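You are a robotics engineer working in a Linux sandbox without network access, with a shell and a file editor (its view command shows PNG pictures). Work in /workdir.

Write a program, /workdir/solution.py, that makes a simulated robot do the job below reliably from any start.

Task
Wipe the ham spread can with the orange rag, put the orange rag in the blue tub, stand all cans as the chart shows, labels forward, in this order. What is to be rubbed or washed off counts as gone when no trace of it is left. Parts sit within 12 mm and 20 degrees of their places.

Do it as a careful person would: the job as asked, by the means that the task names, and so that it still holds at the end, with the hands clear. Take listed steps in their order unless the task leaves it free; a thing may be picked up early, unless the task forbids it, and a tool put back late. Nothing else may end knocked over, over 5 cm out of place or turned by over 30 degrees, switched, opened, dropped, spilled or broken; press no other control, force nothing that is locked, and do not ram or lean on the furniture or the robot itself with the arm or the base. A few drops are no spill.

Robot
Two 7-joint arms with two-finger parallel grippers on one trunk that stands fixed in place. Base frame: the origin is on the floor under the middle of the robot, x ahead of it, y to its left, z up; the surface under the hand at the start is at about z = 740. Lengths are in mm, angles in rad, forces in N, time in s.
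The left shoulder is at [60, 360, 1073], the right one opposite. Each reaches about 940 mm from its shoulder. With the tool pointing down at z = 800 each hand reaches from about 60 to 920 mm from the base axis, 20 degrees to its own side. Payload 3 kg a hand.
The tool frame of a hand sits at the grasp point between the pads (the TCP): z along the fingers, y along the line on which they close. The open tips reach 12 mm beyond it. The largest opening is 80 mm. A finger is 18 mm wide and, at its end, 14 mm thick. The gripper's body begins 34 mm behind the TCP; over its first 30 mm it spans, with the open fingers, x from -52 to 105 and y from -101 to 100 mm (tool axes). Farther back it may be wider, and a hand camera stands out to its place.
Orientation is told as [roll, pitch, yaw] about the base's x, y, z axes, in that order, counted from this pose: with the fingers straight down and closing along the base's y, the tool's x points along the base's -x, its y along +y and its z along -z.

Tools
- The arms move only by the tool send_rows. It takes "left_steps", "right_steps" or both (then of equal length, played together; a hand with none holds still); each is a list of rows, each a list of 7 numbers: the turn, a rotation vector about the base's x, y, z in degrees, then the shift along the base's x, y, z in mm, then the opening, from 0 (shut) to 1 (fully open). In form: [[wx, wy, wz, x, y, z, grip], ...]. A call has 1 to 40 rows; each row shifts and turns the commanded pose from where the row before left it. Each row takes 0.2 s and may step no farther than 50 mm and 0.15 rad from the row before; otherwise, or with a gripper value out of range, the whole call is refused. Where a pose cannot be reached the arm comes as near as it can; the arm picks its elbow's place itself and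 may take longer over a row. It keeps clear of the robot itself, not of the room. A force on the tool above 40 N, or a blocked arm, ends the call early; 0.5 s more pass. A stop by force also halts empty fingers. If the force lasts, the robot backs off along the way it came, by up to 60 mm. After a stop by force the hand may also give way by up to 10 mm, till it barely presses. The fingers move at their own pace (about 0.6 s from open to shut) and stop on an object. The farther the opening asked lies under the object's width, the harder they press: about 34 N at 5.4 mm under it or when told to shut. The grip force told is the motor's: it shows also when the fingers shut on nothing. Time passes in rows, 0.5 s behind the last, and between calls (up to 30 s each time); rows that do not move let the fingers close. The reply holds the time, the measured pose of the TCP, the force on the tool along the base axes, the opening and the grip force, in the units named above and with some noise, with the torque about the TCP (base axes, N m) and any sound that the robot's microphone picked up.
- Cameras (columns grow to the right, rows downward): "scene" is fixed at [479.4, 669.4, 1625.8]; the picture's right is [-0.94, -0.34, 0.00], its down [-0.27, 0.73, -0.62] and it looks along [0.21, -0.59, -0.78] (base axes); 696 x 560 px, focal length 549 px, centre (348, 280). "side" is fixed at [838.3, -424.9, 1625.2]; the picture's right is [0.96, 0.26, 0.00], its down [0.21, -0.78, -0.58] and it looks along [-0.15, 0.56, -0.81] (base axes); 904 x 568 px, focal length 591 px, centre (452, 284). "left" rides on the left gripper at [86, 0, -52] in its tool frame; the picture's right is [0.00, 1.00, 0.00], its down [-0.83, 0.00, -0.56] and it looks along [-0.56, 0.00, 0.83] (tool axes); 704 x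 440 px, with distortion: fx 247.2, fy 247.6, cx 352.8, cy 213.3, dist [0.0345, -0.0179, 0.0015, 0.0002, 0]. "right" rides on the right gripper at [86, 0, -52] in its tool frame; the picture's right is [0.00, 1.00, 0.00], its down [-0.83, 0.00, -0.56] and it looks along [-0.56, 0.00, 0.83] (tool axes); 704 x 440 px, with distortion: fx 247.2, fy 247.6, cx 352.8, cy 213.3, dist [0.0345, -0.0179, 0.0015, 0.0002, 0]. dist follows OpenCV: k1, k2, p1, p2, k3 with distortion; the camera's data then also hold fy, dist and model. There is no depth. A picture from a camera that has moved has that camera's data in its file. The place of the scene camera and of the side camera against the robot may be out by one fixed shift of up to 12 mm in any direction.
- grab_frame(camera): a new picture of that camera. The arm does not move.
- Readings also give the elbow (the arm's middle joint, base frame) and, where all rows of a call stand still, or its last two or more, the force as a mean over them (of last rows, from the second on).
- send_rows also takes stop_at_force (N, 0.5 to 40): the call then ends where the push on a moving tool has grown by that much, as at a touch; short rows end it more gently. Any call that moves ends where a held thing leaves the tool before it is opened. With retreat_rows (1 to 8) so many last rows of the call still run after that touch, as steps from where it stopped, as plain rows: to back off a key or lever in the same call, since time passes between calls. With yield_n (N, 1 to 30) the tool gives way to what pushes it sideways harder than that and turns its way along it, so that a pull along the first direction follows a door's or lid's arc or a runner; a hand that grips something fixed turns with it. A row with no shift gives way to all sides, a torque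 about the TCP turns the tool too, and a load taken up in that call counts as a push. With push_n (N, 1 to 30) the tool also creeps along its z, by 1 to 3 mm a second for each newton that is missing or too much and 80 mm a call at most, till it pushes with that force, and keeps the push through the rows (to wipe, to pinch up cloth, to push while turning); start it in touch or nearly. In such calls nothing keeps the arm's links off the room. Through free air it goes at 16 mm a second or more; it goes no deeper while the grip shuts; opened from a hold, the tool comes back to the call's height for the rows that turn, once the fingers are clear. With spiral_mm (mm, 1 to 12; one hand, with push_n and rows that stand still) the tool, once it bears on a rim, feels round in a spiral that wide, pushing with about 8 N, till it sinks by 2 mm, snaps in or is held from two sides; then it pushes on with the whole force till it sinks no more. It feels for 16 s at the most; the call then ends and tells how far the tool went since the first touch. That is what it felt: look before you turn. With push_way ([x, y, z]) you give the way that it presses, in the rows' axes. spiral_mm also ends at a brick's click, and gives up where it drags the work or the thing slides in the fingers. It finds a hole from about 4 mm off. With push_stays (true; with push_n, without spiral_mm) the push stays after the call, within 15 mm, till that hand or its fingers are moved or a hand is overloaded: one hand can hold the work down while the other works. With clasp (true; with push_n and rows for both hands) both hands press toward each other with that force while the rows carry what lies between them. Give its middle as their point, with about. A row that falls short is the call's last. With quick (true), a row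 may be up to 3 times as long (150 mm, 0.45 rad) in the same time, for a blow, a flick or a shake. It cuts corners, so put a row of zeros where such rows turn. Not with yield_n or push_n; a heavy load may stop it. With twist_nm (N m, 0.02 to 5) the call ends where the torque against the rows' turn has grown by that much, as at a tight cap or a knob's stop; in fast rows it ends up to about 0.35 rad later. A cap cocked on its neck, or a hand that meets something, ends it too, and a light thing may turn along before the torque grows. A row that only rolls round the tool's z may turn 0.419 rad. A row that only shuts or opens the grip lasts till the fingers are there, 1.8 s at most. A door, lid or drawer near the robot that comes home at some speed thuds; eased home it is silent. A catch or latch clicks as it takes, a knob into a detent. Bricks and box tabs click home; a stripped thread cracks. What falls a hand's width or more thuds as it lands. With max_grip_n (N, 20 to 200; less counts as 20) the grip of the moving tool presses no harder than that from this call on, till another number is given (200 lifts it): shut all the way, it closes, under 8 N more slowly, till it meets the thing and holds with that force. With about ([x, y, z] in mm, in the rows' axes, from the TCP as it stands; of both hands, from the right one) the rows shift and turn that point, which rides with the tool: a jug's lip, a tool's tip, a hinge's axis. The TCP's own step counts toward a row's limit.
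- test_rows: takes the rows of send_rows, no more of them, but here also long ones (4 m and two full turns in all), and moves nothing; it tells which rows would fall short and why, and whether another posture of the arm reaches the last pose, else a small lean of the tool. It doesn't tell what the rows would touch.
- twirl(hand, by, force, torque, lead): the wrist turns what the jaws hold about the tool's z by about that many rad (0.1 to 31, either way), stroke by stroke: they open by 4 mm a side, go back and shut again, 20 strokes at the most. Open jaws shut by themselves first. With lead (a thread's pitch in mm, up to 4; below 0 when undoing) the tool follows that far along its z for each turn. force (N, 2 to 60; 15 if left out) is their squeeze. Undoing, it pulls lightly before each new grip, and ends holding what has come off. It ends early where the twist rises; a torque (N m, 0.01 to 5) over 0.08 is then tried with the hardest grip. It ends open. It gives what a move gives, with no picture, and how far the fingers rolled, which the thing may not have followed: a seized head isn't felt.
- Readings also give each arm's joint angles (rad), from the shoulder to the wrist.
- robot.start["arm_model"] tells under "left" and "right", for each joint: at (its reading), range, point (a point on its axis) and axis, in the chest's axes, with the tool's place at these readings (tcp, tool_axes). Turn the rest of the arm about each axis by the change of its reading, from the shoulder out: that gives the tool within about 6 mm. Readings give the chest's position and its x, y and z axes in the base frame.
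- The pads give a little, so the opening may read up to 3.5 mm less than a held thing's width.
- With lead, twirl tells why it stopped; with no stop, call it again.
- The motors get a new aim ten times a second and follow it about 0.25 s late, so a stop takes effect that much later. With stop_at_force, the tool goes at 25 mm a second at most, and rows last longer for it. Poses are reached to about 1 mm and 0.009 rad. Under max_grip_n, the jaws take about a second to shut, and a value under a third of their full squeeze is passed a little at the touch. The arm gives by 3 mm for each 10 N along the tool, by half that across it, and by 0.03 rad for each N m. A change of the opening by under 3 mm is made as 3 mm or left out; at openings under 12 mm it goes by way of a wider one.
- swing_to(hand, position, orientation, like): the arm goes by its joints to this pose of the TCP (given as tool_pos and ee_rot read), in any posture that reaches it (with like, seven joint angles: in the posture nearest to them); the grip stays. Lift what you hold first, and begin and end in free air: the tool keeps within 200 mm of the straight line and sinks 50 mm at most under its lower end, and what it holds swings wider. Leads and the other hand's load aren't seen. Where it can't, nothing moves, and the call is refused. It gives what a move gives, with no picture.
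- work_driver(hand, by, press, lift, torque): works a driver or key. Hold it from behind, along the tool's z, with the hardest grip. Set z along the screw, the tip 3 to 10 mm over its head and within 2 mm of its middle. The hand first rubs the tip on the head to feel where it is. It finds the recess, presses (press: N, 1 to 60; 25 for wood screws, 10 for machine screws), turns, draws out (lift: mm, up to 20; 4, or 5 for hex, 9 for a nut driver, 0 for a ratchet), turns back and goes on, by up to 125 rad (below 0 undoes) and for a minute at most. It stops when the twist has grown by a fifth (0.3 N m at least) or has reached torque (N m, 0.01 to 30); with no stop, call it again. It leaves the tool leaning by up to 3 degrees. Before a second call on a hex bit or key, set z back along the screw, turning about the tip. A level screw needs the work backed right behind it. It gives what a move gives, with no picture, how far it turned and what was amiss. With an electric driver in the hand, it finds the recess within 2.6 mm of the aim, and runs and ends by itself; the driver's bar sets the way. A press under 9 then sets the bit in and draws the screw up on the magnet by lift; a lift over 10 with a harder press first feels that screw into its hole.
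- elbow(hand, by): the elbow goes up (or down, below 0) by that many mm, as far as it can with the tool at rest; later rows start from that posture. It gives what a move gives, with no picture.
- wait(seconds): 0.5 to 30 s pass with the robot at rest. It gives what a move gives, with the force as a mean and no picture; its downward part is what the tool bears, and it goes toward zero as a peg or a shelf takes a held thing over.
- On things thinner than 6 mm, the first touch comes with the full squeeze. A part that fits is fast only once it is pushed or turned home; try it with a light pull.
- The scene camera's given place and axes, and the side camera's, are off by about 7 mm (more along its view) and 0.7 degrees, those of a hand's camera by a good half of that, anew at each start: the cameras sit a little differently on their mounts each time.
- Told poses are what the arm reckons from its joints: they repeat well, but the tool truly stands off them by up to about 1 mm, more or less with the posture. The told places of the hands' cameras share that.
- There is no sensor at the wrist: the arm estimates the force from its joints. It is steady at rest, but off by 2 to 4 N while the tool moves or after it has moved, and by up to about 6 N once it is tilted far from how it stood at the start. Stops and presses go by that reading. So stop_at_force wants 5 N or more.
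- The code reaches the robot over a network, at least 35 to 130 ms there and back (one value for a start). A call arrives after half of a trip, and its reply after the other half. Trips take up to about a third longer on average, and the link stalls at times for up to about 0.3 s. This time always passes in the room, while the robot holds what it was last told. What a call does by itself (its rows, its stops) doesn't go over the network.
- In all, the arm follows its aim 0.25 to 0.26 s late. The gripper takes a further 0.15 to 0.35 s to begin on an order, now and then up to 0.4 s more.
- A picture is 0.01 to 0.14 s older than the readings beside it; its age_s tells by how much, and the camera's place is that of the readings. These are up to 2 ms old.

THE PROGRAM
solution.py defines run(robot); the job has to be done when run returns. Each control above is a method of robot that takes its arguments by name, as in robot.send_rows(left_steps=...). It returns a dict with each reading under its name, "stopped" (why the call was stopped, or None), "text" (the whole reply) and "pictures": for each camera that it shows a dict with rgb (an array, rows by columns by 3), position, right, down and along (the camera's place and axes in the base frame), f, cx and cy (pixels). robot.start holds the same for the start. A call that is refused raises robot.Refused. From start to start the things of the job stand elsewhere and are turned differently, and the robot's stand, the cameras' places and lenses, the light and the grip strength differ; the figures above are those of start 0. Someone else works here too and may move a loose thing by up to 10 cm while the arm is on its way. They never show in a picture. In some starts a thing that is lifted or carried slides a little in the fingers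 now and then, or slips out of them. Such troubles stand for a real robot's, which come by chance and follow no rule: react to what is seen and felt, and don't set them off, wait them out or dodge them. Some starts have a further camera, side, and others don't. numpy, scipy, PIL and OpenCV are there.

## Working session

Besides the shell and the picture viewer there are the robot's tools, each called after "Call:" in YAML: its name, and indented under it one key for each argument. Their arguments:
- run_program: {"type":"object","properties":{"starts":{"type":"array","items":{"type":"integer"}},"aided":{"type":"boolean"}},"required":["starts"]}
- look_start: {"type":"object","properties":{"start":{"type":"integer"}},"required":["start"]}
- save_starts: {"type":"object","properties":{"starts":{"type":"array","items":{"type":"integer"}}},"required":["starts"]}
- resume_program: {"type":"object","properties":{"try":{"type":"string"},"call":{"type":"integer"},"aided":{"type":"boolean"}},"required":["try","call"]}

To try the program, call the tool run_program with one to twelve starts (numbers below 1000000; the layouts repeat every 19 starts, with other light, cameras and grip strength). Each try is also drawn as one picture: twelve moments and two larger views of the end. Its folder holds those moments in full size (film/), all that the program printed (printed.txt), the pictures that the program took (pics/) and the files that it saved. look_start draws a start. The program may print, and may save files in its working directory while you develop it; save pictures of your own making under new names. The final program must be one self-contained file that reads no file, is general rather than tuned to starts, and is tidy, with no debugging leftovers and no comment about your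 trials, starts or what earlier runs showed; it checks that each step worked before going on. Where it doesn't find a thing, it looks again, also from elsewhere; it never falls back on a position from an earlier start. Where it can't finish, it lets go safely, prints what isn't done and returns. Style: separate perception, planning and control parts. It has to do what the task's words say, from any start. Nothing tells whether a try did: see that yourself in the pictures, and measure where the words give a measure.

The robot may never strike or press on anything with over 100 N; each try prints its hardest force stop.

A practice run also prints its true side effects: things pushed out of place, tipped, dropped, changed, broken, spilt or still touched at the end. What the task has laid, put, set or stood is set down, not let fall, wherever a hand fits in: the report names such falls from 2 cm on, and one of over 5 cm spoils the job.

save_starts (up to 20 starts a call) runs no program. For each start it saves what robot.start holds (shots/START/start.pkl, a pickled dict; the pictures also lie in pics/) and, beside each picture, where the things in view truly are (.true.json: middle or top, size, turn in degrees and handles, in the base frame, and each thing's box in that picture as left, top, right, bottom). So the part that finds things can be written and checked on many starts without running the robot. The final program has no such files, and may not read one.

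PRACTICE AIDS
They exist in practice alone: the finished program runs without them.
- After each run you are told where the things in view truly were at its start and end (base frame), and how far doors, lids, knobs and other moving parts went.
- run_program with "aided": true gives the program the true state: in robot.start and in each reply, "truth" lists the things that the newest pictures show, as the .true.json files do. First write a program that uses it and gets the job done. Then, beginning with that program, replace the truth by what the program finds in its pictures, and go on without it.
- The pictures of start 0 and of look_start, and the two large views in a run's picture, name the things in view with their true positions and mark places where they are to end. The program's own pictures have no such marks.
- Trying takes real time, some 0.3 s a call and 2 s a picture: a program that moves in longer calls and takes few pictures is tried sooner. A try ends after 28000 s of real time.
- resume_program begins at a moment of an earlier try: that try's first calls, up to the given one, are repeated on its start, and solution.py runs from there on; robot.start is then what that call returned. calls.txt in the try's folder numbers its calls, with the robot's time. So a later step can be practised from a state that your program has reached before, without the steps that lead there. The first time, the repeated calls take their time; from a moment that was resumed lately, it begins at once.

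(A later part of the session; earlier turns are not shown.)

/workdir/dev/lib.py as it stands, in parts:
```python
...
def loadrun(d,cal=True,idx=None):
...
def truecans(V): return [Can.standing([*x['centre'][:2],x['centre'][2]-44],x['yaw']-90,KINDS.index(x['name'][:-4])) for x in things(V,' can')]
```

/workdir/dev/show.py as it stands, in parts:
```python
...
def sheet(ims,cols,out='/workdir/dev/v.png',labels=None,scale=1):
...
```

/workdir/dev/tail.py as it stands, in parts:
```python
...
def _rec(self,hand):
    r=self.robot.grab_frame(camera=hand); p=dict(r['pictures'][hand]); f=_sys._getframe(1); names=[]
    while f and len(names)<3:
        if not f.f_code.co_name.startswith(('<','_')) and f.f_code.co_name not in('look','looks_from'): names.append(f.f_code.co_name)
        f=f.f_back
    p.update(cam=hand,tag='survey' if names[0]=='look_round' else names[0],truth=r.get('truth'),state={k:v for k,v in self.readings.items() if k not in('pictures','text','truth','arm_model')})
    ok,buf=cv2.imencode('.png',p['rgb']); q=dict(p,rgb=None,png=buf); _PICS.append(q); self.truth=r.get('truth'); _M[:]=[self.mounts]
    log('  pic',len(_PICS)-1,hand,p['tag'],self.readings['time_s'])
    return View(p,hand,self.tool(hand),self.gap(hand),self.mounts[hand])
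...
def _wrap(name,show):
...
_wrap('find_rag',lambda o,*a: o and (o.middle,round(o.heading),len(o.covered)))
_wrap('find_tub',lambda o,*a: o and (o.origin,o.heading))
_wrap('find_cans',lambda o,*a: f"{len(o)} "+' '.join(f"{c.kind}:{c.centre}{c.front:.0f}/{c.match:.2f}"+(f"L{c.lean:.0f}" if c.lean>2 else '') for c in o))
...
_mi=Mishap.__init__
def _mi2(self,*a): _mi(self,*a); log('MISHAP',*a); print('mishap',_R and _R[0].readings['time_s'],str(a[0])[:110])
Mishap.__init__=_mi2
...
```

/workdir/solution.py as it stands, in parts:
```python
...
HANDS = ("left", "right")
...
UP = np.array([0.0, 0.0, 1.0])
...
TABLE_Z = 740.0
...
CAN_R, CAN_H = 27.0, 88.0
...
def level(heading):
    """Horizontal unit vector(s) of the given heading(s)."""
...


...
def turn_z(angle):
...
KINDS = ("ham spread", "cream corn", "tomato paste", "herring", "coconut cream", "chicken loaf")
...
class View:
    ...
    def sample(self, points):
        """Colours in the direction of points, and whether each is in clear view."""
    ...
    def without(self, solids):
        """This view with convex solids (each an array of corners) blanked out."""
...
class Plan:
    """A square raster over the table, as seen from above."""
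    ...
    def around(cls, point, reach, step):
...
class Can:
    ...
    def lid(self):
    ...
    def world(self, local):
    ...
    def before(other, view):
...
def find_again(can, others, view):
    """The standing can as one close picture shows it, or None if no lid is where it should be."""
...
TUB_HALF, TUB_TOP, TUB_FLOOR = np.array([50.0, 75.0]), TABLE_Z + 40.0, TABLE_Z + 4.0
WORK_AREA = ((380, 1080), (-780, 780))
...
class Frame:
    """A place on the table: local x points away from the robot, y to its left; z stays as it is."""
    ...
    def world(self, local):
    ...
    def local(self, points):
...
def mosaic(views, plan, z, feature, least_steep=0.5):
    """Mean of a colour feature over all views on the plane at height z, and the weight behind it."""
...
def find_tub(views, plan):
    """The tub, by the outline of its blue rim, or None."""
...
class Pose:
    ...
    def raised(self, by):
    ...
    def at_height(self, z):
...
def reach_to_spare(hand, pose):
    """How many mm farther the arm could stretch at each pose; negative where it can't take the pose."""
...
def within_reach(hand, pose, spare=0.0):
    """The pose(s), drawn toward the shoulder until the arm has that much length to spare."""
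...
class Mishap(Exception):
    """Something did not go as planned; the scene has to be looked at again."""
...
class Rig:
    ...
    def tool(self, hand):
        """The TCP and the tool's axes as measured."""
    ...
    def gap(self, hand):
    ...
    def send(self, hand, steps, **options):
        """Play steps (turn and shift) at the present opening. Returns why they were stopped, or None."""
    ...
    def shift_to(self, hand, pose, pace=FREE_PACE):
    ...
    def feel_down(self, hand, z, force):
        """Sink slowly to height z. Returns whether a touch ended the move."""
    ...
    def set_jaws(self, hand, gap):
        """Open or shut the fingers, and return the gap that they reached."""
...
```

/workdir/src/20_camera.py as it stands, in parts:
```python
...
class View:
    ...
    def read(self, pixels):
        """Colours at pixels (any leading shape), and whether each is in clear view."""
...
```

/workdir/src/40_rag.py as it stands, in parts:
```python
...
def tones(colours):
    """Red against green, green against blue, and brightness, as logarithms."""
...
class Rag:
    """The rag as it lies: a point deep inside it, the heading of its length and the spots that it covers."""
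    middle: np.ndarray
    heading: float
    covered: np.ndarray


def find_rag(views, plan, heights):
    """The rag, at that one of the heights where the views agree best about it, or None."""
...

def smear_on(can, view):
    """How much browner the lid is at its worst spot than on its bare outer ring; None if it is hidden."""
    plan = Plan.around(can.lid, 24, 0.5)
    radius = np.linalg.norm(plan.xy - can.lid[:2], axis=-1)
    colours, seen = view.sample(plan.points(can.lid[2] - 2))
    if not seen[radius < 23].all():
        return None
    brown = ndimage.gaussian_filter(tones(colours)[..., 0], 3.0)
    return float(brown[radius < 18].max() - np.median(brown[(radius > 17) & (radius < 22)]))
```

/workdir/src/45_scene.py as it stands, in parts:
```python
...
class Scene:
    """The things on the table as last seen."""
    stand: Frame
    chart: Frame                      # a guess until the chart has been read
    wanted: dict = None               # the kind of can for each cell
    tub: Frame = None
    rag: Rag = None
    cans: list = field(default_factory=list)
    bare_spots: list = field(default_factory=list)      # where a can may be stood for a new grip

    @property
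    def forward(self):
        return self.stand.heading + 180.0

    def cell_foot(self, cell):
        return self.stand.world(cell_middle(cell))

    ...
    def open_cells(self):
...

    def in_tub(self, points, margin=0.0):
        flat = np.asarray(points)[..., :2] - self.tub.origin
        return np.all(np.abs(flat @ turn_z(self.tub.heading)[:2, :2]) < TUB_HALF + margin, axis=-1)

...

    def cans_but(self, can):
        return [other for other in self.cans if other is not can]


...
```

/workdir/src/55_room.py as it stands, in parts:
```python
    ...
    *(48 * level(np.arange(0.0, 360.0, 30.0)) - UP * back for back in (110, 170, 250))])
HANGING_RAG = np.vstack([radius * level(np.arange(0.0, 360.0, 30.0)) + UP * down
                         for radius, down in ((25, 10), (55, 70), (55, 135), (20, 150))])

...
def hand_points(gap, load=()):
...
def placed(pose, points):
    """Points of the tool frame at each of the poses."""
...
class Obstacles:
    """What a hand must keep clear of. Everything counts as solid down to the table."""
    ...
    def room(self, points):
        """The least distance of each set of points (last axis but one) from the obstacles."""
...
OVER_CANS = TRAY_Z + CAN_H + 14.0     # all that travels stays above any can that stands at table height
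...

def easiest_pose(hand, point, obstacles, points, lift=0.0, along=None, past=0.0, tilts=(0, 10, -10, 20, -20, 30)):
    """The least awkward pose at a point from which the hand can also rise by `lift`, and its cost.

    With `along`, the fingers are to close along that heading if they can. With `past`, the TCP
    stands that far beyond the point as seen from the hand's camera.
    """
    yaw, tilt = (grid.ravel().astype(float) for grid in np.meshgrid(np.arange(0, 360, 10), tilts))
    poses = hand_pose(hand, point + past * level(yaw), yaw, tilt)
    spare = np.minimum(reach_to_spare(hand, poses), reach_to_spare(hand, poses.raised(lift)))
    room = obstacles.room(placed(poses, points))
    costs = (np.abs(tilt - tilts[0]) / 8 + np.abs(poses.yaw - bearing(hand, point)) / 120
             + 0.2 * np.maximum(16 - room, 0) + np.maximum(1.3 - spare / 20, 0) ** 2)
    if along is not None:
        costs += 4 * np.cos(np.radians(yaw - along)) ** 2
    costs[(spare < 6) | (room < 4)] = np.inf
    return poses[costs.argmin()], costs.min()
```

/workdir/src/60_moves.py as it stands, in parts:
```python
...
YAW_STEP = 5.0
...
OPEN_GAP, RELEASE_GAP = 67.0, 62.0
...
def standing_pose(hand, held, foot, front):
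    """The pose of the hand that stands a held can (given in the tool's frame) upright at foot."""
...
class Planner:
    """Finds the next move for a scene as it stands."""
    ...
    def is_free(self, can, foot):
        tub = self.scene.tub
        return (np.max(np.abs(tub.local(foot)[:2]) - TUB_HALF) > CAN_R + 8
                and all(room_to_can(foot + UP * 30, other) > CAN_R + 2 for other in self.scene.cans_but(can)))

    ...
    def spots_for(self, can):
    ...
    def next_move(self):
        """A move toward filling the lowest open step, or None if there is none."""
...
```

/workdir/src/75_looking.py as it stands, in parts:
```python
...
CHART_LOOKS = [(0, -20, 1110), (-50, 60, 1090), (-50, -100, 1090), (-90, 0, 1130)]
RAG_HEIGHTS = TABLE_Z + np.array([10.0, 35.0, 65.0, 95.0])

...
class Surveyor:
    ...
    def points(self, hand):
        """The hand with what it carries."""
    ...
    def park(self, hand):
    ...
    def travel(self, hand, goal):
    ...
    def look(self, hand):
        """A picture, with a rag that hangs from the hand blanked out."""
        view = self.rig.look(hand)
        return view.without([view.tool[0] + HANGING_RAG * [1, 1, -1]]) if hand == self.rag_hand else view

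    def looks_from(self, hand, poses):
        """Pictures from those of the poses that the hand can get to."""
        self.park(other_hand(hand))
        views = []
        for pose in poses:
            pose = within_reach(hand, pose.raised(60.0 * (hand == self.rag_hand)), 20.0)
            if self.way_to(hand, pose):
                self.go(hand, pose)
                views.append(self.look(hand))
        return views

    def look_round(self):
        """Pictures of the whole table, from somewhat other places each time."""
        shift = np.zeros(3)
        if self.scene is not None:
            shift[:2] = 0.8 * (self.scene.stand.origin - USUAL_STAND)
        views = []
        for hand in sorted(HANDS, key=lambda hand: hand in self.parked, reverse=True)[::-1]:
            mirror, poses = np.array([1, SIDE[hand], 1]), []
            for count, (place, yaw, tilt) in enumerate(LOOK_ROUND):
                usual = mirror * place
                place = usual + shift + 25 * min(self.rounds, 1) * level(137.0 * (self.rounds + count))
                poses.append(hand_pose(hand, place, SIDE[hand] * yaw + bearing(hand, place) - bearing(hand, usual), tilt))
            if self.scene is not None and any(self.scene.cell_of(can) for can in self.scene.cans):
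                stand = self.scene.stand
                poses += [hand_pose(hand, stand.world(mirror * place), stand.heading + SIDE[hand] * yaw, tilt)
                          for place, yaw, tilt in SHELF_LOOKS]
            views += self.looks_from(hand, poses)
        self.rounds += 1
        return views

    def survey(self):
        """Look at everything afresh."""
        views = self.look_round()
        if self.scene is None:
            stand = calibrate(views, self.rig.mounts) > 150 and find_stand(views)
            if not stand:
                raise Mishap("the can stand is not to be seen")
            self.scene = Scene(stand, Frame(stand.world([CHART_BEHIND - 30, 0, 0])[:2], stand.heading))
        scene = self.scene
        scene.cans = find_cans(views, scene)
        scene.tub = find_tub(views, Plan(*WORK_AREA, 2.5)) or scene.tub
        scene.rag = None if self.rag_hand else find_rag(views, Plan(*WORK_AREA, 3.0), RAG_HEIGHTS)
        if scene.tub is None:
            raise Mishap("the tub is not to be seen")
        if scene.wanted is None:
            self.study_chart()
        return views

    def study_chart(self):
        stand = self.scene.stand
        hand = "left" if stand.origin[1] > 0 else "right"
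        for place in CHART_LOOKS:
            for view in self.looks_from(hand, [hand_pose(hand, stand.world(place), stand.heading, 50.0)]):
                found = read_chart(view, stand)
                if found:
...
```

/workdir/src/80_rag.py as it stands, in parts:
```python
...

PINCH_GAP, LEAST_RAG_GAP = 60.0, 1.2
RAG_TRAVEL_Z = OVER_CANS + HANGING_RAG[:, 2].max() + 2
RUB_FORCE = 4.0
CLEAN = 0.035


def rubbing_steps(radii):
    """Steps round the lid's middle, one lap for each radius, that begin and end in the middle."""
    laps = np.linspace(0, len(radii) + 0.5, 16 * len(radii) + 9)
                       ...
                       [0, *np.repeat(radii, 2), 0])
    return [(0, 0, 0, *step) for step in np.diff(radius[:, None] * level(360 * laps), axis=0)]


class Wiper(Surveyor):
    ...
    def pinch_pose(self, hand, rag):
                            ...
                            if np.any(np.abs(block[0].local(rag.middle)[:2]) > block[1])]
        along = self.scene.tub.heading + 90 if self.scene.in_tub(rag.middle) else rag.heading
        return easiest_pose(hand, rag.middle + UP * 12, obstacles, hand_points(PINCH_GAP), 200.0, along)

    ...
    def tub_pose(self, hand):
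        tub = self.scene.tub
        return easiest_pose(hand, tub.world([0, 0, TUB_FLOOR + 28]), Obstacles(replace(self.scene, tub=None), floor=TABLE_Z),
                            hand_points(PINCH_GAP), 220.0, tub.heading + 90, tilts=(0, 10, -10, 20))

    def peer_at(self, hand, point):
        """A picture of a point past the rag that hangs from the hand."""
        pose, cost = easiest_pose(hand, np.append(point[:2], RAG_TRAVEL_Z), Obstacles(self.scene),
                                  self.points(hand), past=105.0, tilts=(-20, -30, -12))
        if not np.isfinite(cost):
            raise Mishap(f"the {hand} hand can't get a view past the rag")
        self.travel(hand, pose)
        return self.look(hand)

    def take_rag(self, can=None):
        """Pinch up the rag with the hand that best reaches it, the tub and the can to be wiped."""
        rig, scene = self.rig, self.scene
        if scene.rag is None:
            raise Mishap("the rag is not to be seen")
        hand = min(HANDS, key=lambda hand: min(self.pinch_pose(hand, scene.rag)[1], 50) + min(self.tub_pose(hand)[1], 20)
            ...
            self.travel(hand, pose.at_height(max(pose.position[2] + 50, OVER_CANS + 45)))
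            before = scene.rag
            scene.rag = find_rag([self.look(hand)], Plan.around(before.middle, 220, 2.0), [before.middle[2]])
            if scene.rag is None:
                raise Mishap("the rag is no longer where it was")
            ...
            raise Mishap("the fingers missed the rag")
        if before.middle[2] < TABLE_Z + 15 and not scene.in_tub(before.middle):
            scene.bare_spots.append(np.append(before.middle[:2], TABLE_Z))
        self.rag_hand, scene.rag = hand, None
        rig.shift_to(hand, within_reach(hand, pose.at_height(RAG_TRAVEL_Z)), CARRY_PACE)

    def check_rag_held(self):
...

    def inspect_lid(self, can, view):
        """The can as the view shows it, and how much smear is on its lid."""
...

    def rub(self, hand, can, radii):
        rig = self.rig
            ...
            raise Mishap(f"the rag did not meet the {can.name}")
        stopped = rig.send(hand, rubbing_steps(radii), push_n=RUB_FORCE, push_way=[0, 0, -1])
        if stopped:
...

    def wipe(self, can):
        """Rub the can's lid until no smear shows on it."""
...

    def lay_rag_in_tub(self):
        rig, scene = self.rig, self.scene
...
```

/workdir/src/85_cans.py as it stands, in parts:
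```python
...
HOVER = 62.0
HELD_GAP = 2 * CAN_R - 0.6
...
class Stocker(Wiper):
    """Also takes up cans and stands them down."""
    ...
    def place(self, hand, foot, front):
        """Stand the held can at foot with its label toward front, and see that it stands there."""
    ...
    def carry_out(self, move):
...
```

```bash
cd /workdir && wc -l src/*.py | tail -20; grep -v "pic .* survey" runs/007_start5/log.txt | cut -c1-260
```

```text
   15 src/00_head.py
   48 src/10_geometry.py
  111 src/15_labels.py
  171 src/20_camera.py
  287 src/30_cans.py
  188 src/35_stand.py
   75 src/40_rag.py
   64 src/45_scene.py
   82 src/50_reach.py
  135 src/55_room.py
  138 src/60_moves.py
  110 src/70_control.py
  120 src/75_looking.py
  143 src/80_rag.py
   77 src/85_cans.py
   17 src/90_job.py
 1781 total
  find_cans 12 3:[682.7 444.  788. ]157/0.82 4:[605.1 414.2 788. ]-145/0.83 3:[ 742.7 -153.9  788. ]-92/0.82 4:[815.  -60.3 788. ]-163/0.92 5:[527.7 384.7 788. ]-179/0.85 0:[732.5 -70.3 788. ]-158/0.87 3:[498.  463.6 788. ]-123/0.80 2:[ 660.3 -163.6  788. ]152
  find_tub (array([610. ,  57.5]), 12.0)
  find_rag (array([578., 219., 750.]), 105, 1041)
  pic 14 left study_chart 80.2
  send right 1 {} 86.1 [450.1, -419.1, 1059.3] F [-0.5, -0.8, -0.8] gap 60.1 None
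  pic 15 right take_rag 93.4
  find_rag (array([574., 217., 750.]), 88, 2490)
  send right 11 {'stop_at_force': 6.0} 97.9 [578.6, 219.4, 760.8] F [0.3, -0.8, 1.2] gap 60.1 stopped in row 11 (right hand): the force on the tool changed by as much as was asked; the commanded pose now lies on the row's line, as far along as the tool got
  send right 6 {'push_n': 4.0, 'push_way': [0, 0, -1]} 101.3 [578.6, 220.1, 760.0] F [0.4, -0.6, 3.7] gap 8.6 None
  pic 16 right peer_at 108.3
  find_again ham spread can [731.7 -69.2 788. ] moved [-0.8  1.1  0. ] m 0.00 err [-0.3 -0.2  0. ] front -0 lean 0.0/0 
  smear_on 0.137
  send right 7 {'stop_at_force': 5.0} 117.2 [732.3, -69.5, 855.3] F [-0.1, -0.3, 1.9] gap 8.2 stopped in row 6 (right hand): the force on the tool changed by as much as was asked; the commanded pose now lies on the row's line, as far along as the tool got
  send right 24 {'push_n': 4.0, 'push_way': [0, 0, -1]} 122.6 [731.8, -69.0, 854.3] F [-0.6, -0.5, 3.7] gap 8.2 None
  pic 17 right peer_at 129.0
  find_again ham spread can [731.9 -69.4 788. ] moved [ 0.2 -0.2  0. ] m 0.00 err [-0.1 -0.4  0. ] front 0 lean 0.0/0 
  smear_on 0.008
  pic 18 right run 129.0
  send right 7 {'stop_at_force': 5.0} 137.9 [732.0, -68.2, 856.2] F [-1.9, -1.1, 1.0] gap 7.8 stopped in row 6 (right hand): the force on the tool changed by as much as was asked; the commanded pose now lies on the row's line, as far along as the tool got
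  send right 24 {'push_n': 4.0, 'push_way': [0, 0, -1]} 143.3 [730.8, -67.8, 854.5] F [-1.6, 1.7, 3.6] gap 7.8 None
  pic 19 right peer_at 149.7
  find_again ham spread can [731.1 -71.1 788. ] moved [-0.8 -1.7  0. ] m 0.00 err [-0.9 -1.1  0. ] front -0 lean 0.0/0 
  smear_on 0.008
  pic 20 right run 149.7
  send right 7 {'stop_at_force': 5.0} 158.6 [732.3, -71.3, 856.1] F [0.6, 0.0, 1.5] gap 7.4 stopped in row 6 (right hand): the force on the tool changed by as much as was asked; the commanded pose now lies on the row's line, as far along as the tool got
  send right 24 {'push_n': 4.0, 'push_way': [0, 0, -1]} 163.9 [731.1, -70.1, 854.5] F [-0.1, 0.8, 4.2] gap 7.4 None
  pic 21 right peer_at 170.4
  find_again ham spread can [730.9 -71.2 788. ] moved [-0.2 -0.1  0. ] m 0.00 err [-1.1 -1.2  0. ] front 1 lean 0.0/0 
  smear_on 0.006
  pic 22 right run 170.4
  send right 7 {'stop_at_force': 5.0} 179.7 [731.8, -70.0, 856.8] F [-0.3, -1.5, 1.8] gap 7.0 stopped in row 6 (right hand): the force on the tool changed by as much as was asked; the commanded pose now lies on the row's line, as far along as the tool got
  send right 40 {'push_n': 4.0, 'push_way': [0, 0, -1]} 188.3 [731.1, -70.6, 854.9] F [-0.7, 1.5, 3.5] gap 7.0 None
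  pic 23 right peer_at 194.7
  find_again ham spread can [731.1 -71.7 788. ] moved [ 0.2 -0.4  0. ] m 0.00 err [-0.9 -1.7  0. ] front -1 lean 0.0/0 
  smear_on 0.008
  pic 24 right run 194.7
  pic 25 right peer_at 197.4
  find_tub (array([608. ,  59.5]), 12.0)
  send right 11 {'stop_at_force': 6.0} 208.3 [607.9, 59.5, 772.7] F [-0.4, -1.2, 0.3] gap 6.6 None
  send right 1 {} 209.7 [607.7, 59.4, 772.8] F [-0.7, -1.5, -0.6] gap 49.5 None
  pic 26 right lay_rag_in_tub 211.6
  pic 27 right lay_rag_in_tub 215.0
  find_rag (array([606. ,  85.5, 768. ]), 48, 717)
  pic 28 right run 219.8
  find_again ham spread can [733.9 -71.9 788. ] moved [ 2.7 -0.3  0. ] m 0.05 err [ 1.9 -1.9  0. ] front -0 lean 0.0/0 
  smear_on 0.01
  pic 29 right run 224.2
  find_again ham spread can [732.1 -71.3 788. ] moved [-1.8  0.6  0. ] m 0.00 err [ 0.1 -1.3  0. ] front -2 lean 0.0/0 
  smear_on 0.01
MOVE left tomato paste can [575.4 492.7 744. ] -> (0, 0) yaw 255->317 tilt 0.0 depth 20.0 cpu 2.5
  send left 1 {} 231.4 [449.9, 420.2, 1060.2] F [0.8, -0.7, -0.4] gap 67.1 None
  pic 30 left pick 235.3
  find_again tomato paste can [575.9 493.7 788. ] moved [0.6 1.  0. ] m 0.93 err [ 0.9 -0.3  0. ] front 0 lean 0.0/0 
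  send left 10 {'stop_at_force': 9.0} 239.3 [576.2, 493.5, 812.1] F [1.5, 0.8, -0.5] gap 67.1 None
  send left 1 {} 241.0 [575.8, 493.8, 811.5] F [1.2, 1.3, -0.7] gap 53.4 None
  pic 31 left look_at_held 241.0
  fit_held moved [ 0.6 -0.8 -0. ] spin -1.4 m 0.94 err [ 0.3 -1.  -0. ] front -1 lean 0.0/0 
  pic 32 left look_at_held 245.9
  fit_held moved [-0.2  0.6  0.8] spin 0.1 m 0.94 err [-0.1 -0.2  0.5] front -1 lean 0.4/0 
  send left 6 {'stop_at_force': 5.0} 250.6 [676.4, 282.9, 829.4] F [-0.7, -0.2, -3.4] gap 53.4 stopped in row 6 (left hand): the force on the tool changed by as much as was asked; the commanded pose now lies on the row's line, as far along as the tool got
  send left 1 {} 252.1 [675.9, 283.6, 829.5] F [0.1, -0.3, -1.6] gap 62.4 None
  pic 33 left place 253.7
  find_again tomato paste can [676.2 282.8 806. ] moved [-0.2 -0.9  0. ] m 0.94 err [ 0.2 -0.2  0. ] front -0 lean 0.0/0 
MOVE right ham spread can [732.1 -71.3 744. ] -> (0, 3) yaw 60->51 tilt 0.0 depth 20.0 cpu 2.5
  send right 1 {} 260.2 [449.6, -420.4, 1059.8] F [0.5, 0.2, -0.8] gap 66.7 None
  pic 34 right pick 263.6
  find_again ham spread can [733.3 -70.3 788. ] moved [1.2 1.  0. ] m 0.83 err [ 1.3 -0.3  0. ] front -1 lean 0.0/0 
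  send right 10 {'stop_at_force': 9.0} 267.7 [733.3, -70.3, 812.4] F [-0.7, -0.9, -0.3] gap 66.7 None
  send right 1 {} 269.4 [733.2, -70.2, 812.5] F [-0.6, -1.3, -0.4] gap 53.0 None
  pic 35 right look_at_held 269.4
  fit_held moved [-0.   0.6 -0. ] spin 1.5 m 0.87 err [ 0.3  0.3 -0. ] front 1 lean 0.0/0 
  pic 36 right look_at_held 273.2
  fit_held moved [-0.6 -0.7  1.1] spin -0.4 m 0.87 err [ 0.6 -0.8  0.6] front 0 lean 0.6/1 
  send right 6 {'stop_at_force': 5.0} 278.1 [729.1, 51.8, 830.3] F [-0.4, 0.1, -0.4] gap 53.0 stopped in row 6 (right hand): the force on the tool changed by as much as was asked; the commanded pose now lies on the row's line, as far along as the tool got
  send right 1 {} 279.6 [728.6, 51.5, 830.2] F [-0.3, -0.6, -0.4] gap 62.0 None
  pic 37 right place 281.2
  find_again ham spread can [729.2  51.3 806. ] moved [ 1.4 -0.1  0. ] m 0.84 err [ 0.2 -0.7  0. ] front -0 lean 0.0/0 
```

```bash
cd /workdir && grep -E "smear|find_again|pic .*peer|MISH" runs/007_start0/log.txt | cut -c1-200; grep -E "smear|find_rag|pic .*lay|MISH" runs/007_start14/log.txt | cut -c1-200; python3 dev/show.py runs/007_start0/pics.pkl "range(15,len(P))" 3 0.7
```

```text
  pic 16 right peer_at 108.0
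  find_again ham spread can [ 747.9 -112.1  788. ] moved [ 0.9 -1.   0. ] m 0.00 err [ 0.9 -1.1  0. ] front 0 lean 0.0/0 
  smear_on 0.143
  pic 17 right peer_at 128.9
  find_again ham spread can [ 746.6 -114.9  788. ] moved [-1.3 -2.8  0. ] m 0.00 err [-0.4 -2.9  0. ] front 0 lean 0.0/0 
  smear_on 0.124
  pic 19 right peer_at 149.5
  find_again None
MISHAP the ham spread can is no longer where it was
  find_rag (array([623., -42., 750.]), 68, 1111)
  find_rag (array([621., -48., 750.]), 60, 2506)
  smear_on 0.106
  smear_on 0.037
  smear_on 0.036
  smear_on 0.038
  smear_on 0.036
  pic 26 right lay_rag_in_tub 202.9
  pic 27 right lay_rag_in_tub 206.4
  find_rag None
MISHAP the rag does not lie in the tub
```

View /workdir/dev/v.png

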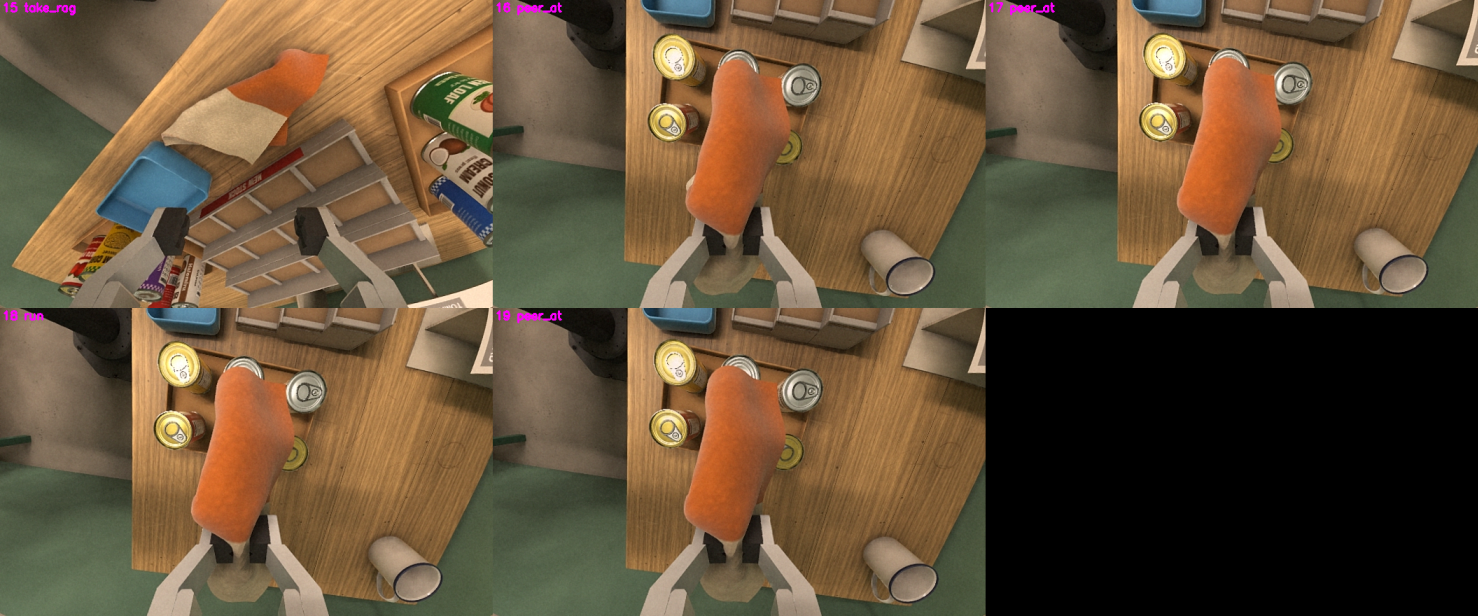

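```bash
cd /workdir && python3 - <<'E'
exec(open('/workdir/dev/lib.py').read())
A,_=loadrun('runs/007_start14'); B,_=loadrun('runs/007_start5')
ims=[A[i].rgb for i in (17,25,26,27)]+[B[i].rgb for i in (17,25,26,27,29)]
sheet(ims,3,scale=0.7)
E
```

```text
(no output)
```

View /workdir/dev/v.png

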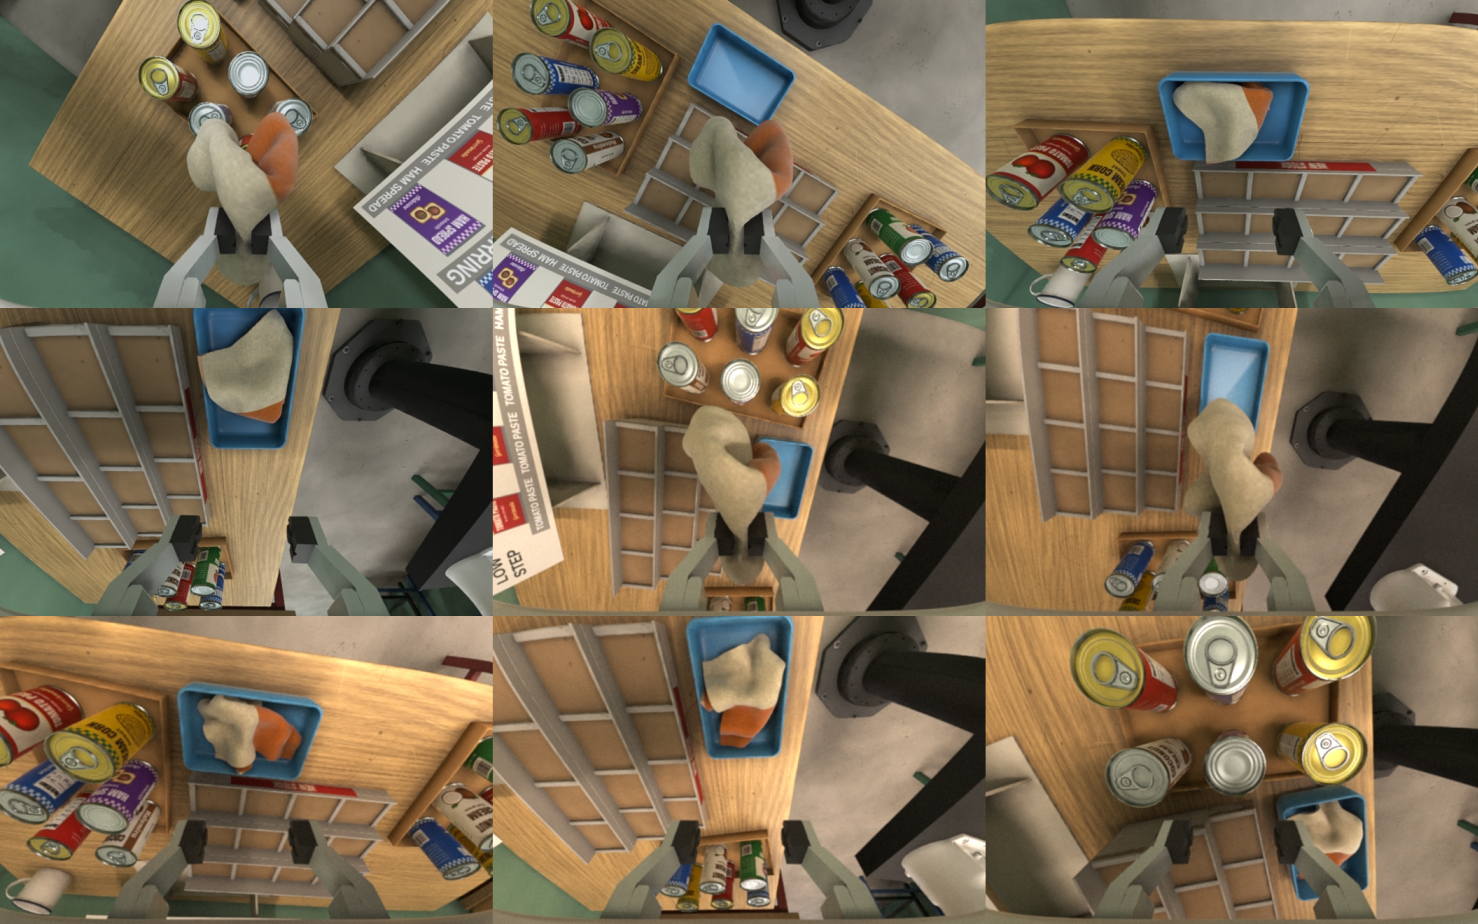

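```bash
cd /workdir && python3 - <<'E'
s=open('src/40_rag.py').read()
a=s.index('def smear_on')
s=s[:a]+'''def rag_in_tub(views, tub):
    """The rag if it lies in the tub, or else None; and over how many mm of the rim it hangs."""
    plan = Plan.around(tub.origin, 100, 2.0)
    beyond = np.max(np.abs(tub.local(plan.points(0))[..., :2]) - TUB_HALF, axis=-1)
    blue, weight = mosaic(views, plan, TUB_TOP - 14, tub_blue, 0.7)
    filled = (beyond < -14) & (blue < 0.4) & (weight > 0)
    if filled.sum() < 0.25 * np.sum(beyond < -14):
        return None, 0.0
    blue, weight = mosaic(views, plan, TUB_TOP, tub_blue, 0.7)
    hidden = (beyond >= -4) & (beyond < -2) & (ndimage.maximum_filter(blue, 5) < 0.25) & (weight > 0)
    covered = plan.xy[filled]
    return Rag(np.append(covered.mean(0), TUB_TOP - 20), tub.heading + 90, covered), hidden.sum() * plan.step


def smear_on(can, view):
    """How much browner the lid is at its worst spot than on its bare outer ring; None if it is hidden."""
    plan = Plan.around(can.lid, 24, 0.5)
    radius = np.linalg.norm(plan.xy - can.lid[:2], axis=-1)
    colours, seen = view.sample(plan.points(can.lid[2] - 2))
    if not seen[radius < 23].all():
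        return None
    brown = tones(colours)[..., 0]
    dull = ndimage.maximum_filter(colours.max(-1), 3) < 240
    bare = np.median(brown[(radius > 17) & (radius < 22)])
    return float(ndimage.gaussian_filter((brown - bare) * dull, 3.0)[radius < 18].max())
'''
s=s.replace('''a point deep inside it, the heading of its length and the spots that it covers."""
    middle: np.ndarray
    heading: float
    covered: np.ndarray
''','''a point deep inside it, the heading of its length and the spots that it covers."""
    middle: np.ndarray
    heading: float
    covered: np.ndarray
''')
open('src/40_rag.py','w').write(s)

s=open('src/45_scene.py').read()
a=s.index('    def in_tub('); b=s.index('    def cans_but(')
s=s[:a]+'''    def off_tub(self, point):
        """How far a point lies outside the tub's outline; negative within it."""
        return float(np.max(np.abs(self.tub.local(point)[:2]) - TUB_HALF))

'''+s[b:]
open('src/45_scene.py','w').write(s)

s=open('src/60_moves.py').read()
s=s.replace('''        tub = self.scene.tub
        return (np.max(np.abs(tub.local(foot)[:2]) - TUB_HALF) > CAN_R + 8
''','''        return (self.scene.off_tub(foot) > CAN_R + 8
''')
open('src/60_moves.py','w').write(s)

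s=open('src/55_room.py').read()
s=s.replace('''HANGING_RAG = np.vstack([radius * level(np.arange(0.0, 360.0, 30.0)) + UP * down
                         for radius, down in ((25, 10), (55, 70), (55, 135), (20, 150))])''','''HANGING_RAG = np.vstack([level(np.arange(0.0, 360.0, 30.0)) * [long, wide, 0] + UP * down
                         for long, wide, down in ((30, 16, 10), (75, 42, 70), (75, 42, 125), (20, 20, 150))])''')
s=s.replace('''along=None, past=0.0, tilts=(0, 10, -10, 20, -20, 30)):''','''along=None, past=(0.0, 0.0),
                 tilts=(0, 10, -10, 20, -20, 30)):''')
s=s.replace('''    stands that far beyond the point as seen from the hand's camera.''','''    stands that far beyond the point and to its left, as seen from the hand's camera.''')
s=s.replace("point + past * level(yaw), yaw, tilt)","point + past[0] * level(yaw) + past[1] * level(yaw + 90), yaw, tilt)")
open('src/55_room.py','w').write(s)

s=open('src/75_looking.py').read()
s=s.replace('''        return view.without([view.tool[0] + HANGING_RAG * [1, 1, -1]]) if hand == self.rag_hand else view
''','''        if hand == self.rag_hand:
            return view.without([placed(replace(self.rig.pose(hand), tilt=0.0), HANGING_RAG)])
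        return view
''')
s=s.replace('''sorted(HANDS, key=lambda hand: hand in self.parked, reverse=True)[::-1]''','''sorted(HANDS, key=lambda hand: hand in self.parked)''')
s=s.replace('''        scene.rag = None if self.rag_hand else find_rag(views, Plan(*WORK_AREA, 3.0), RAG_HEIGHTS)
        if scene.tub is None:
            raise Mishap("the tub is not to be seen")
''','''        if scene.tub is None:
            raise Mishap("the tub is not to be seen")
        if self.rag_hand is None:
            self.locate_rag(views, Plan(*WORK_AREA, 3.0), RAG_HEIGHTS)
''')
s=s.replace('''    def study_chart(self):''','''    def locate_rag(self, views, plan, heights):
        scene = self.scene
        scene.rag, overhang = rag_in_tub(views, scene.tub)
        scene.overhang = overhang if scene.rag else np.inf
        scene.rag = scene.rag or find_rag(views, plan, heights)

    def study_chart(self):''')
open('src/75_looking.py','w').write(s)
s=open('src/45_scene.py').read()
s=s.replace("    rag: Rag = None\n","    rag: Rag = None\n    overhang: float = np.inf          # mm of the tub's rim under the rag; infinite if the rag isn't in it\n")
open('src/45_scene.py','w').write(s)

s=open('src/80_rag.py').read()
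s=s.replace('''def rubbing_steps(radii):
    """Steps round the lid's middle, one lap for each radius, that begin and end in the middle."""''','''def laps_round(radii):
    """Shifts that lead round a point, one lap for each radius, and begin and end at it."""''')
s=s.replace('''    return [(0, 0, 0, *step) for step in np.diff(radius[:, None] * level(360 * laps), axis=0)]''','''    return np.diff(radius[:, None] * level(360 * laps), axis=0)''')
s=s.replace("rig.send(hand, rubbing_steps(radii), push_n","rig.send(hand, [(0, 0, 0, *shift) for shift in laps_round(radii)],\n                           push_n")
s=s.replace('''        along = self.scene.tub.heading + 90 if self.scene.in_tub(rag.middle) else rag.heading
        return easiest_pose(hand, rag.middle + UP * 12, obstacles, hand_points(PINCH_GAP), 200.0, along)''','''        return easiest_pose(hand, rag.middle + UP * 12, obstacles, hand_points(PINCH_GAP), 200.0, rag.heading)''')
s=s.replace('''tub.world([0, 0, TUB_FLOOR + 28]), Obstacles(replace(self.scene, tub=None), floor=TABLE_Z),
                            hand_points(PINCH_GAP), 220.0, tub.heading + 90, tilts=(0, 10, -10, 20))''','''tub.world([0, 0, TUB_FLOOR + 22]), Obstacles(replace(self.scene, tub=None), floor=0.0),
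                            hand_points(DROP_GAP), 220.0, tub.heading, tilts=(0, 10, -10, 20))''')
s=s.replace("PINCH_GAP, LEAST_RAG_GAP = 60.0, 1.2","PINCH_GAP, DROP_GAP, LEAST_RAG_GAP = 60.0, 40.0, 1.2")
a=s.index('    def peer_at('); b=s.index('    def take_rag(')
s=s[:a]+'''    def peer_at(self, hand, point):
        """Pictures of a point past the rag that hangs from the hand: past one side, then past the other."""
        poses = [easiest_pose(hand, np.append(point[:2], RAG_TRAVEL_Z), Obstacles(self.scene), self.points(hand),
                              past=(65.0, side), tilts=(-10, 0, -20, -30)) for side in (-125.0, 125.0)]
        for pose, cost in sorted(poses, key=lambda found: found[1]):
            if np.isfinite(cost):
                yield from self.looks_from(hand, [pose])

'''+s[b:]
a=s.index('            before = scene.rag\n'); b=s.index('            if scene.rag is None:\n                raise Mishap("the rag is no longer')
s=s[:a]+'''            before = scene.rag
            self.locate_rag([self.look(hand)], Plan.around(before.middle, 220, 2.0), [before.middle[2]])
'''+s[b:]
s=s.replace("and not scene.in_tub(before.middle):","and scene.off_tub(before.middle) > 0:")
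s=s.replace("        self.rag_hand, scene.rag = hand, None\n","        self.rag_hand, scene.rag, scene.overhang = hand, None, np.inf\n")
a=s.index('    def inspect_lid('); b=s.index('    def rub(')
s=s[:a]+'''    def inspect_lid(self, can, views):
        """The can as the first view of its whole lid shows it, and how much smear is on the lid."""
        for view in views:
            seen = find_again(can, self.scene.cans, view)
            smear = smear_on(seen, view) if seen else None
            if smear is not None:
                self.scene.cans[self.scene.cans.index(can)] = seen
                return seen, smear
        raise Mishap(f"the {can.name} is no longer where it was")

'''+s[b:]
a=s.index('    def lay_rag_in_tub(')
s=s[:a]+'''    def lid_is_clean(self, can):
        """Look at the lid from close by, with an empty hand."""
        options = [(*easiest_pose(hand, can.lid + UP * 55, Obstacles(self.scene), self.points(hand),
                                  past=(-10.0, 0.0), tilts=(-10, 0, -20, 10, 20)), hand) for hand in HANDS]
        pose, _, hand = min(options, key=lambda option: option[1] + (option[2] in self.parked))
        return self.inspect_lid(can, self.looks_from(hand, [pose]))[1] < CLEAN

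    def lay_rag_in_tub(self):
        """Let the rag down into the tub, circling so that its corners slip off the rim, and look how it lies."""
        rig, scene = self.rig, self.scene
        if self.rag_hand is None:
            self.take_rag()
        hand = self.rag_hand
        middle = scene.tub.world([0, 0, TUB_TOP])
        nearby = Plan.around(middle, 240, 2.0)
        tub = next(filter(None, (find_tub([view], nearby) for view in self.peer_at(hand, middle))), None)
        if tub is None:
            raise Mishap("the tub is no longer where it was")
        scene.tub = tub
        pose, cost = self.tub_pose(hand)
        if not np.isfinite(cost):
            raise Mishap("the tub is out of reach")
        self.travel(hand, pose.at_height(RAG_TRAVEL_Z))
        self.check_rag_held()
        rig.shift_to(hand, pose.raised(45.0), (14.0, 5.0))
        rig.send(hand, [(0, 0, 0, *shift) for shift in (laps_round([1.0]) * [22, 30, 0]) @ turn_z(tub.heading).T])
        rig.feel_down(hand, pose.position[2], 6.0)
        rig.set_jaws(hand, DROP_GAP)
        self.rag_hand = None
        rig.shift_to(hand, pose.at_height(OVER_CANS + 40), (20.0, 5.0))
        views = self.looks_from(hand, [easiest_pose(hand, middle + UP * 150, Obstacles(scene), self.points(hand), 0.0,
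                                                    tub.heading + 90, (beyond, 0.0), (-20, -10, -30))[0]
                                       for beyond in (10.0, 90.0)])
        scene.tub = find_tub(views, nearby) or tub
        self.locate_rag(views, nearby, RAG_HEIGHTS)
'''
open('src/80_rag.py','w').write(s)
s=open('src/75_looking.py').read()
s=s.replace("            pose = within_reach(hand, pose.raised(60.0 * (hand == self.rag_hand)), 20.0)\n","            lowest = RAG_TRAVEL_Z if hand == self.rag_hand else 0.0\n            pose = within_reach(hand, pose.at_height(max(pose.position[2], lowest)), 6.0)\n")
s=s.replace("RAG_HEIGHTS = ","RAG_TRAVEL_Z = OVER_CANS + HANGING_RAG[:, 2].max() + 2\nRAG_HEIGHTS = ")
open('src/75_looking.py','w').write(s)
s=open('src/80_rag.py').read()
s=s.replace("RAG_TRAVEL_Z = OVER_CANS + HANGING_RAG[:, 2].max() + 2\n","")
open('src/80_rag.py','w').write(s)

s=open('src/85_cans.py').read()
s+='''
    def put_aside(self, hand):
        """Stand the held can on the nearest free spot, whichever way round is easiest."""
        tcp = self.rig.tool(hand)[0]
        held = self.held[hand]
        spots = sorted(Planner(self.scene).spots_for(held), key=lambda spot: np.linalg.norm(spot - tcp))
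        for spot in spots:
            poses = standing_pose(hand, held, spot, np.arange(0.0, 360.0, YAW_STEP))
            ease = np.minimum(Obstacles(self.scene).room(placed(poses, hand_points(RELEASE_GAP))),
                              np.minimum(reach_to_spare(hand, poses), reach_to_spare(hand, poses.raised(HOVER))))
            best = np.argmax(np.minimum(ease, 12) - np.abs(poses.yaw - self.rig.pose(hand).yaw) / 90)
            if ease[best] > 2:
                return self.place(hand, spot, best * YAW_STEP)
        raise Mishap(f"there is no free spot for the {held.name}")

    def free_hands(self):
        """After a mishap: let go of what is not held well, and stand down a can that is."""
        rig = self.rig
        for hand in HANDS:
            if hand == self.rag_hand and rig.gap(hand) < LEAST_RAG_GAP:
                self.rag_hand = None
            if hand in self.held and abs(rig.gap(hand) - HELD_GAP) < 4:
                self.put_aside(hand)
            self.held.pop(hand, None)
            if hand != self.rag_hand and rig.opening[hand] == 0:
                rig.set_jaws(hand, OPEN_GAP)
'''
open('src/85_cans.py','w').write(s)
E
cat > src/90_job.py <<'E'


# ======================================================================================
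# The job
# ======================================================================================

DIRTY_KIND = KINDS.index("ham spread")
MOST_ROUNDS, MOST_MOVES = 12, 30


class Job:
    """Goes through the steps in their order; after a mishap it looks afresh and takes up what is open."""

    def __init__(self, robot):
        self.worker = Stocker(robot)
        self.wiped = False
        self.rag_tries = 0

    def rag_is_put_away(self):
        """The rag lies in the tub; after several tries, a corner may rest on the rim."""
        return self.worker.scene.overhang < (12 if self.rag_tries < 3 else 90)

    def undone(self):
        scene = self.worker.scene
        if scene is None or scene.wanted is None:
            return ["all of the job"]
        return (["wiping the ham spread can"] * (not self.wiped)
                + ["putting the rag in the tub"] * (not self.rag_is_put_away())
                + [f"standing the {KINDS[scene.wanted[cell]]} can on step {cell[0] + 1}, place {cell[1] + 1}"
                   for cell in scene.open_cells()])

    def dirty_can(self):
        for can in self.worker.scene.cans:
            if can.kind == DIRTY_KIND:
                return can
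        raise Mishap("the ham spread can is not to be seen")

    def wipe_and_put_rag_away(self):
        worker = self.worker
        while not (self.wiped and self.rag_is_put_away()):
            if not self.wiped:
                worker.wipe(self.dirty_can())
                self.wiped = True
            worker.lay_rag_in_tub()
            self.rag_tries += 1
            if self.rag_tries > 6:
                raise Mishap("the rag does not stay in the tub")
            if self.rag_is_put_away():
                self.wiped = worker.lid_is_clean(self.dirty_can())

    def stand_cans(self):
        scene = self.worker.scene
        for _ in range(MOST_MOVES):
            if not scene.open_cells():
                return
            move = Planner(scene).next_move()
            if move is None:
                raise Mishap("no can that is still wanted can be seen and reached")
            self.worker.carry_out(move)

    def run(self):
        worker = self.worker
        for _ in range(MOST_ROUNDS):
            try:
                worker.free_hands()
                worker.survey()
                if not self.undone():
                    break
                self.wipe_and_put_rag_away()
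                self.stand_cans()
            except (Mishap, worker.rig.robot.Refused) as trouble:
                print("Looking again:", trouble)
        for hand in HANDS:
            worker.park(hand)
        for part in self.undone():
            print("Not done:", part)


def run(robot):
    Job(robot).run()
E
python3 - <<'E'
s=open('/workdir/dev/tail.py').read()
s=s.replace("_wrap('find_tub'","_wrap('rag_in_tub',lambda o,*a: (o[0] and (o[0].middle,len(o[0].covered)),o[1]))\n_wrap('find_tub'")
s=s.replace("; print('mishap',_R and _R[0].readings['time_s'],str(a[0])[:110])","")
s=s.replace("not in('look','looks_from')","not in('look','looks_from','inspect_lid')")
open('/workdir/dev/tail.py','w').write(s)
exec(open('/workdir/dev/lib.py').read())
for d,tb in (('runs/007_start14',(593,-215,-10)),('runs/007_start5',(609,60,12))):
    A,_=loadrun(d); tub=Frame(np.array(tb[:2],float),tb[2])
    r=rag_in_tub(A[26:28],tub); print(r[0].middle,len(r[0].covered),r[1],rag_in_tub(A[:14],tub))
    ham=[c for c in truecans(A[16:17]) if c.kind==0][0]
    print([round(smear_on(ham,A[i]) or 0,3) for i in (16,18,20,22,24,25)])
E
cat src/*.py dev/tail.py > solution.py; python3 -m pyflakes solution.py 2>/dev/null | head
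```

```text
[ 588.49 -220.36  760.  ] 1597 22.0 (None, 0.0)
[0.107, 0.038, 0.003, 0.015, 0.038, 0.014]
[609.27  59.31 760.  ] 2012 2.0 (None, 0.0)
[0.137, 0.005, 0.004, 0.004, 0.006, 0]
```

```bash
cd /workdir && python3 - <<'E'
exec(open('/workdir/dev/lib.py').read())
ims=[];b=[]
for d,idx in (('runs/007_start14',(16,18,20,24,25)),('runs/007_start5',(18,28,29))):
    A,_=loadrun(d)
    for i in idx:
        ham=[c for c in truecans(A[i:i+1]) if c.kind==0][0]
        c=A[i].sample(Plan.around(ham.lid,30,0.33).points(830))[0]; ims.append(np.clip(c,0,255).astype(np.uint8))
        t=ndimage.gaussian_filter(tones(c)[...,0],3); b.append(np.clip((t-np.median(t[40:140,40:140]))*1500+128,0,255).astype(np.uint8))
sheet(ims+b,8)
E
```

```text
(no output)
```

View /workdir/dev/v.png

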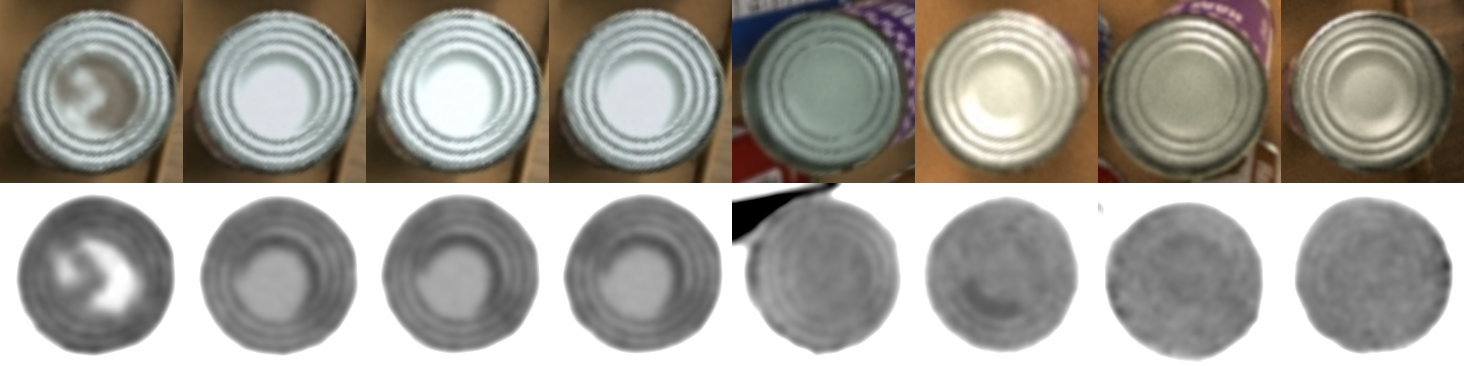

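```bash
cd /workdir && python3 - <<'E'
s=open('src/40_rag.py').read()
a=s.index('    brown = tones(colours)[..., 0]')
s=s[:a]+'''    tone = tones(colours)
    brown, _, bright = np.moveaxis(tone - np.median(tone[(radius > 17) & (radius < 22)], axis=0), -1, 0)
    return float(ndimage.gaussian_filter(brown * (bright < 0.08), 3.0)[radius < 18].max())      # glints left out
'''
open('src/40_rag.py','w').write(s)
exec(open('/workdir/dev/lib.py').read())
for d in ('runs/007_start14','runs/007_start5'):
    A,_=loadrun(d); ham=[c for c in truecans(A[16:17]) if c.kind==0][0]
    print([round(smear_on(ham,A[i]) or 0,3) for i in (0,1,2,3,4,16,18,20,22,24,25)])
E
sed -i 's/^CLEAN = 0.035/CLEAN = 0.028/' src/80_rag.py; cat src/*.py dev/tail.py > solution.py
```

```text
[0.138, 0.13, 0.129, 0.136, 0, 0.107, 0.004, 0.003, 0.007, 0.003, 0.011]
[0, 0, 0.124, 0.131, 0.137, 0.137, 0.005, 0.004, 0.004, 0.005, 0]
```

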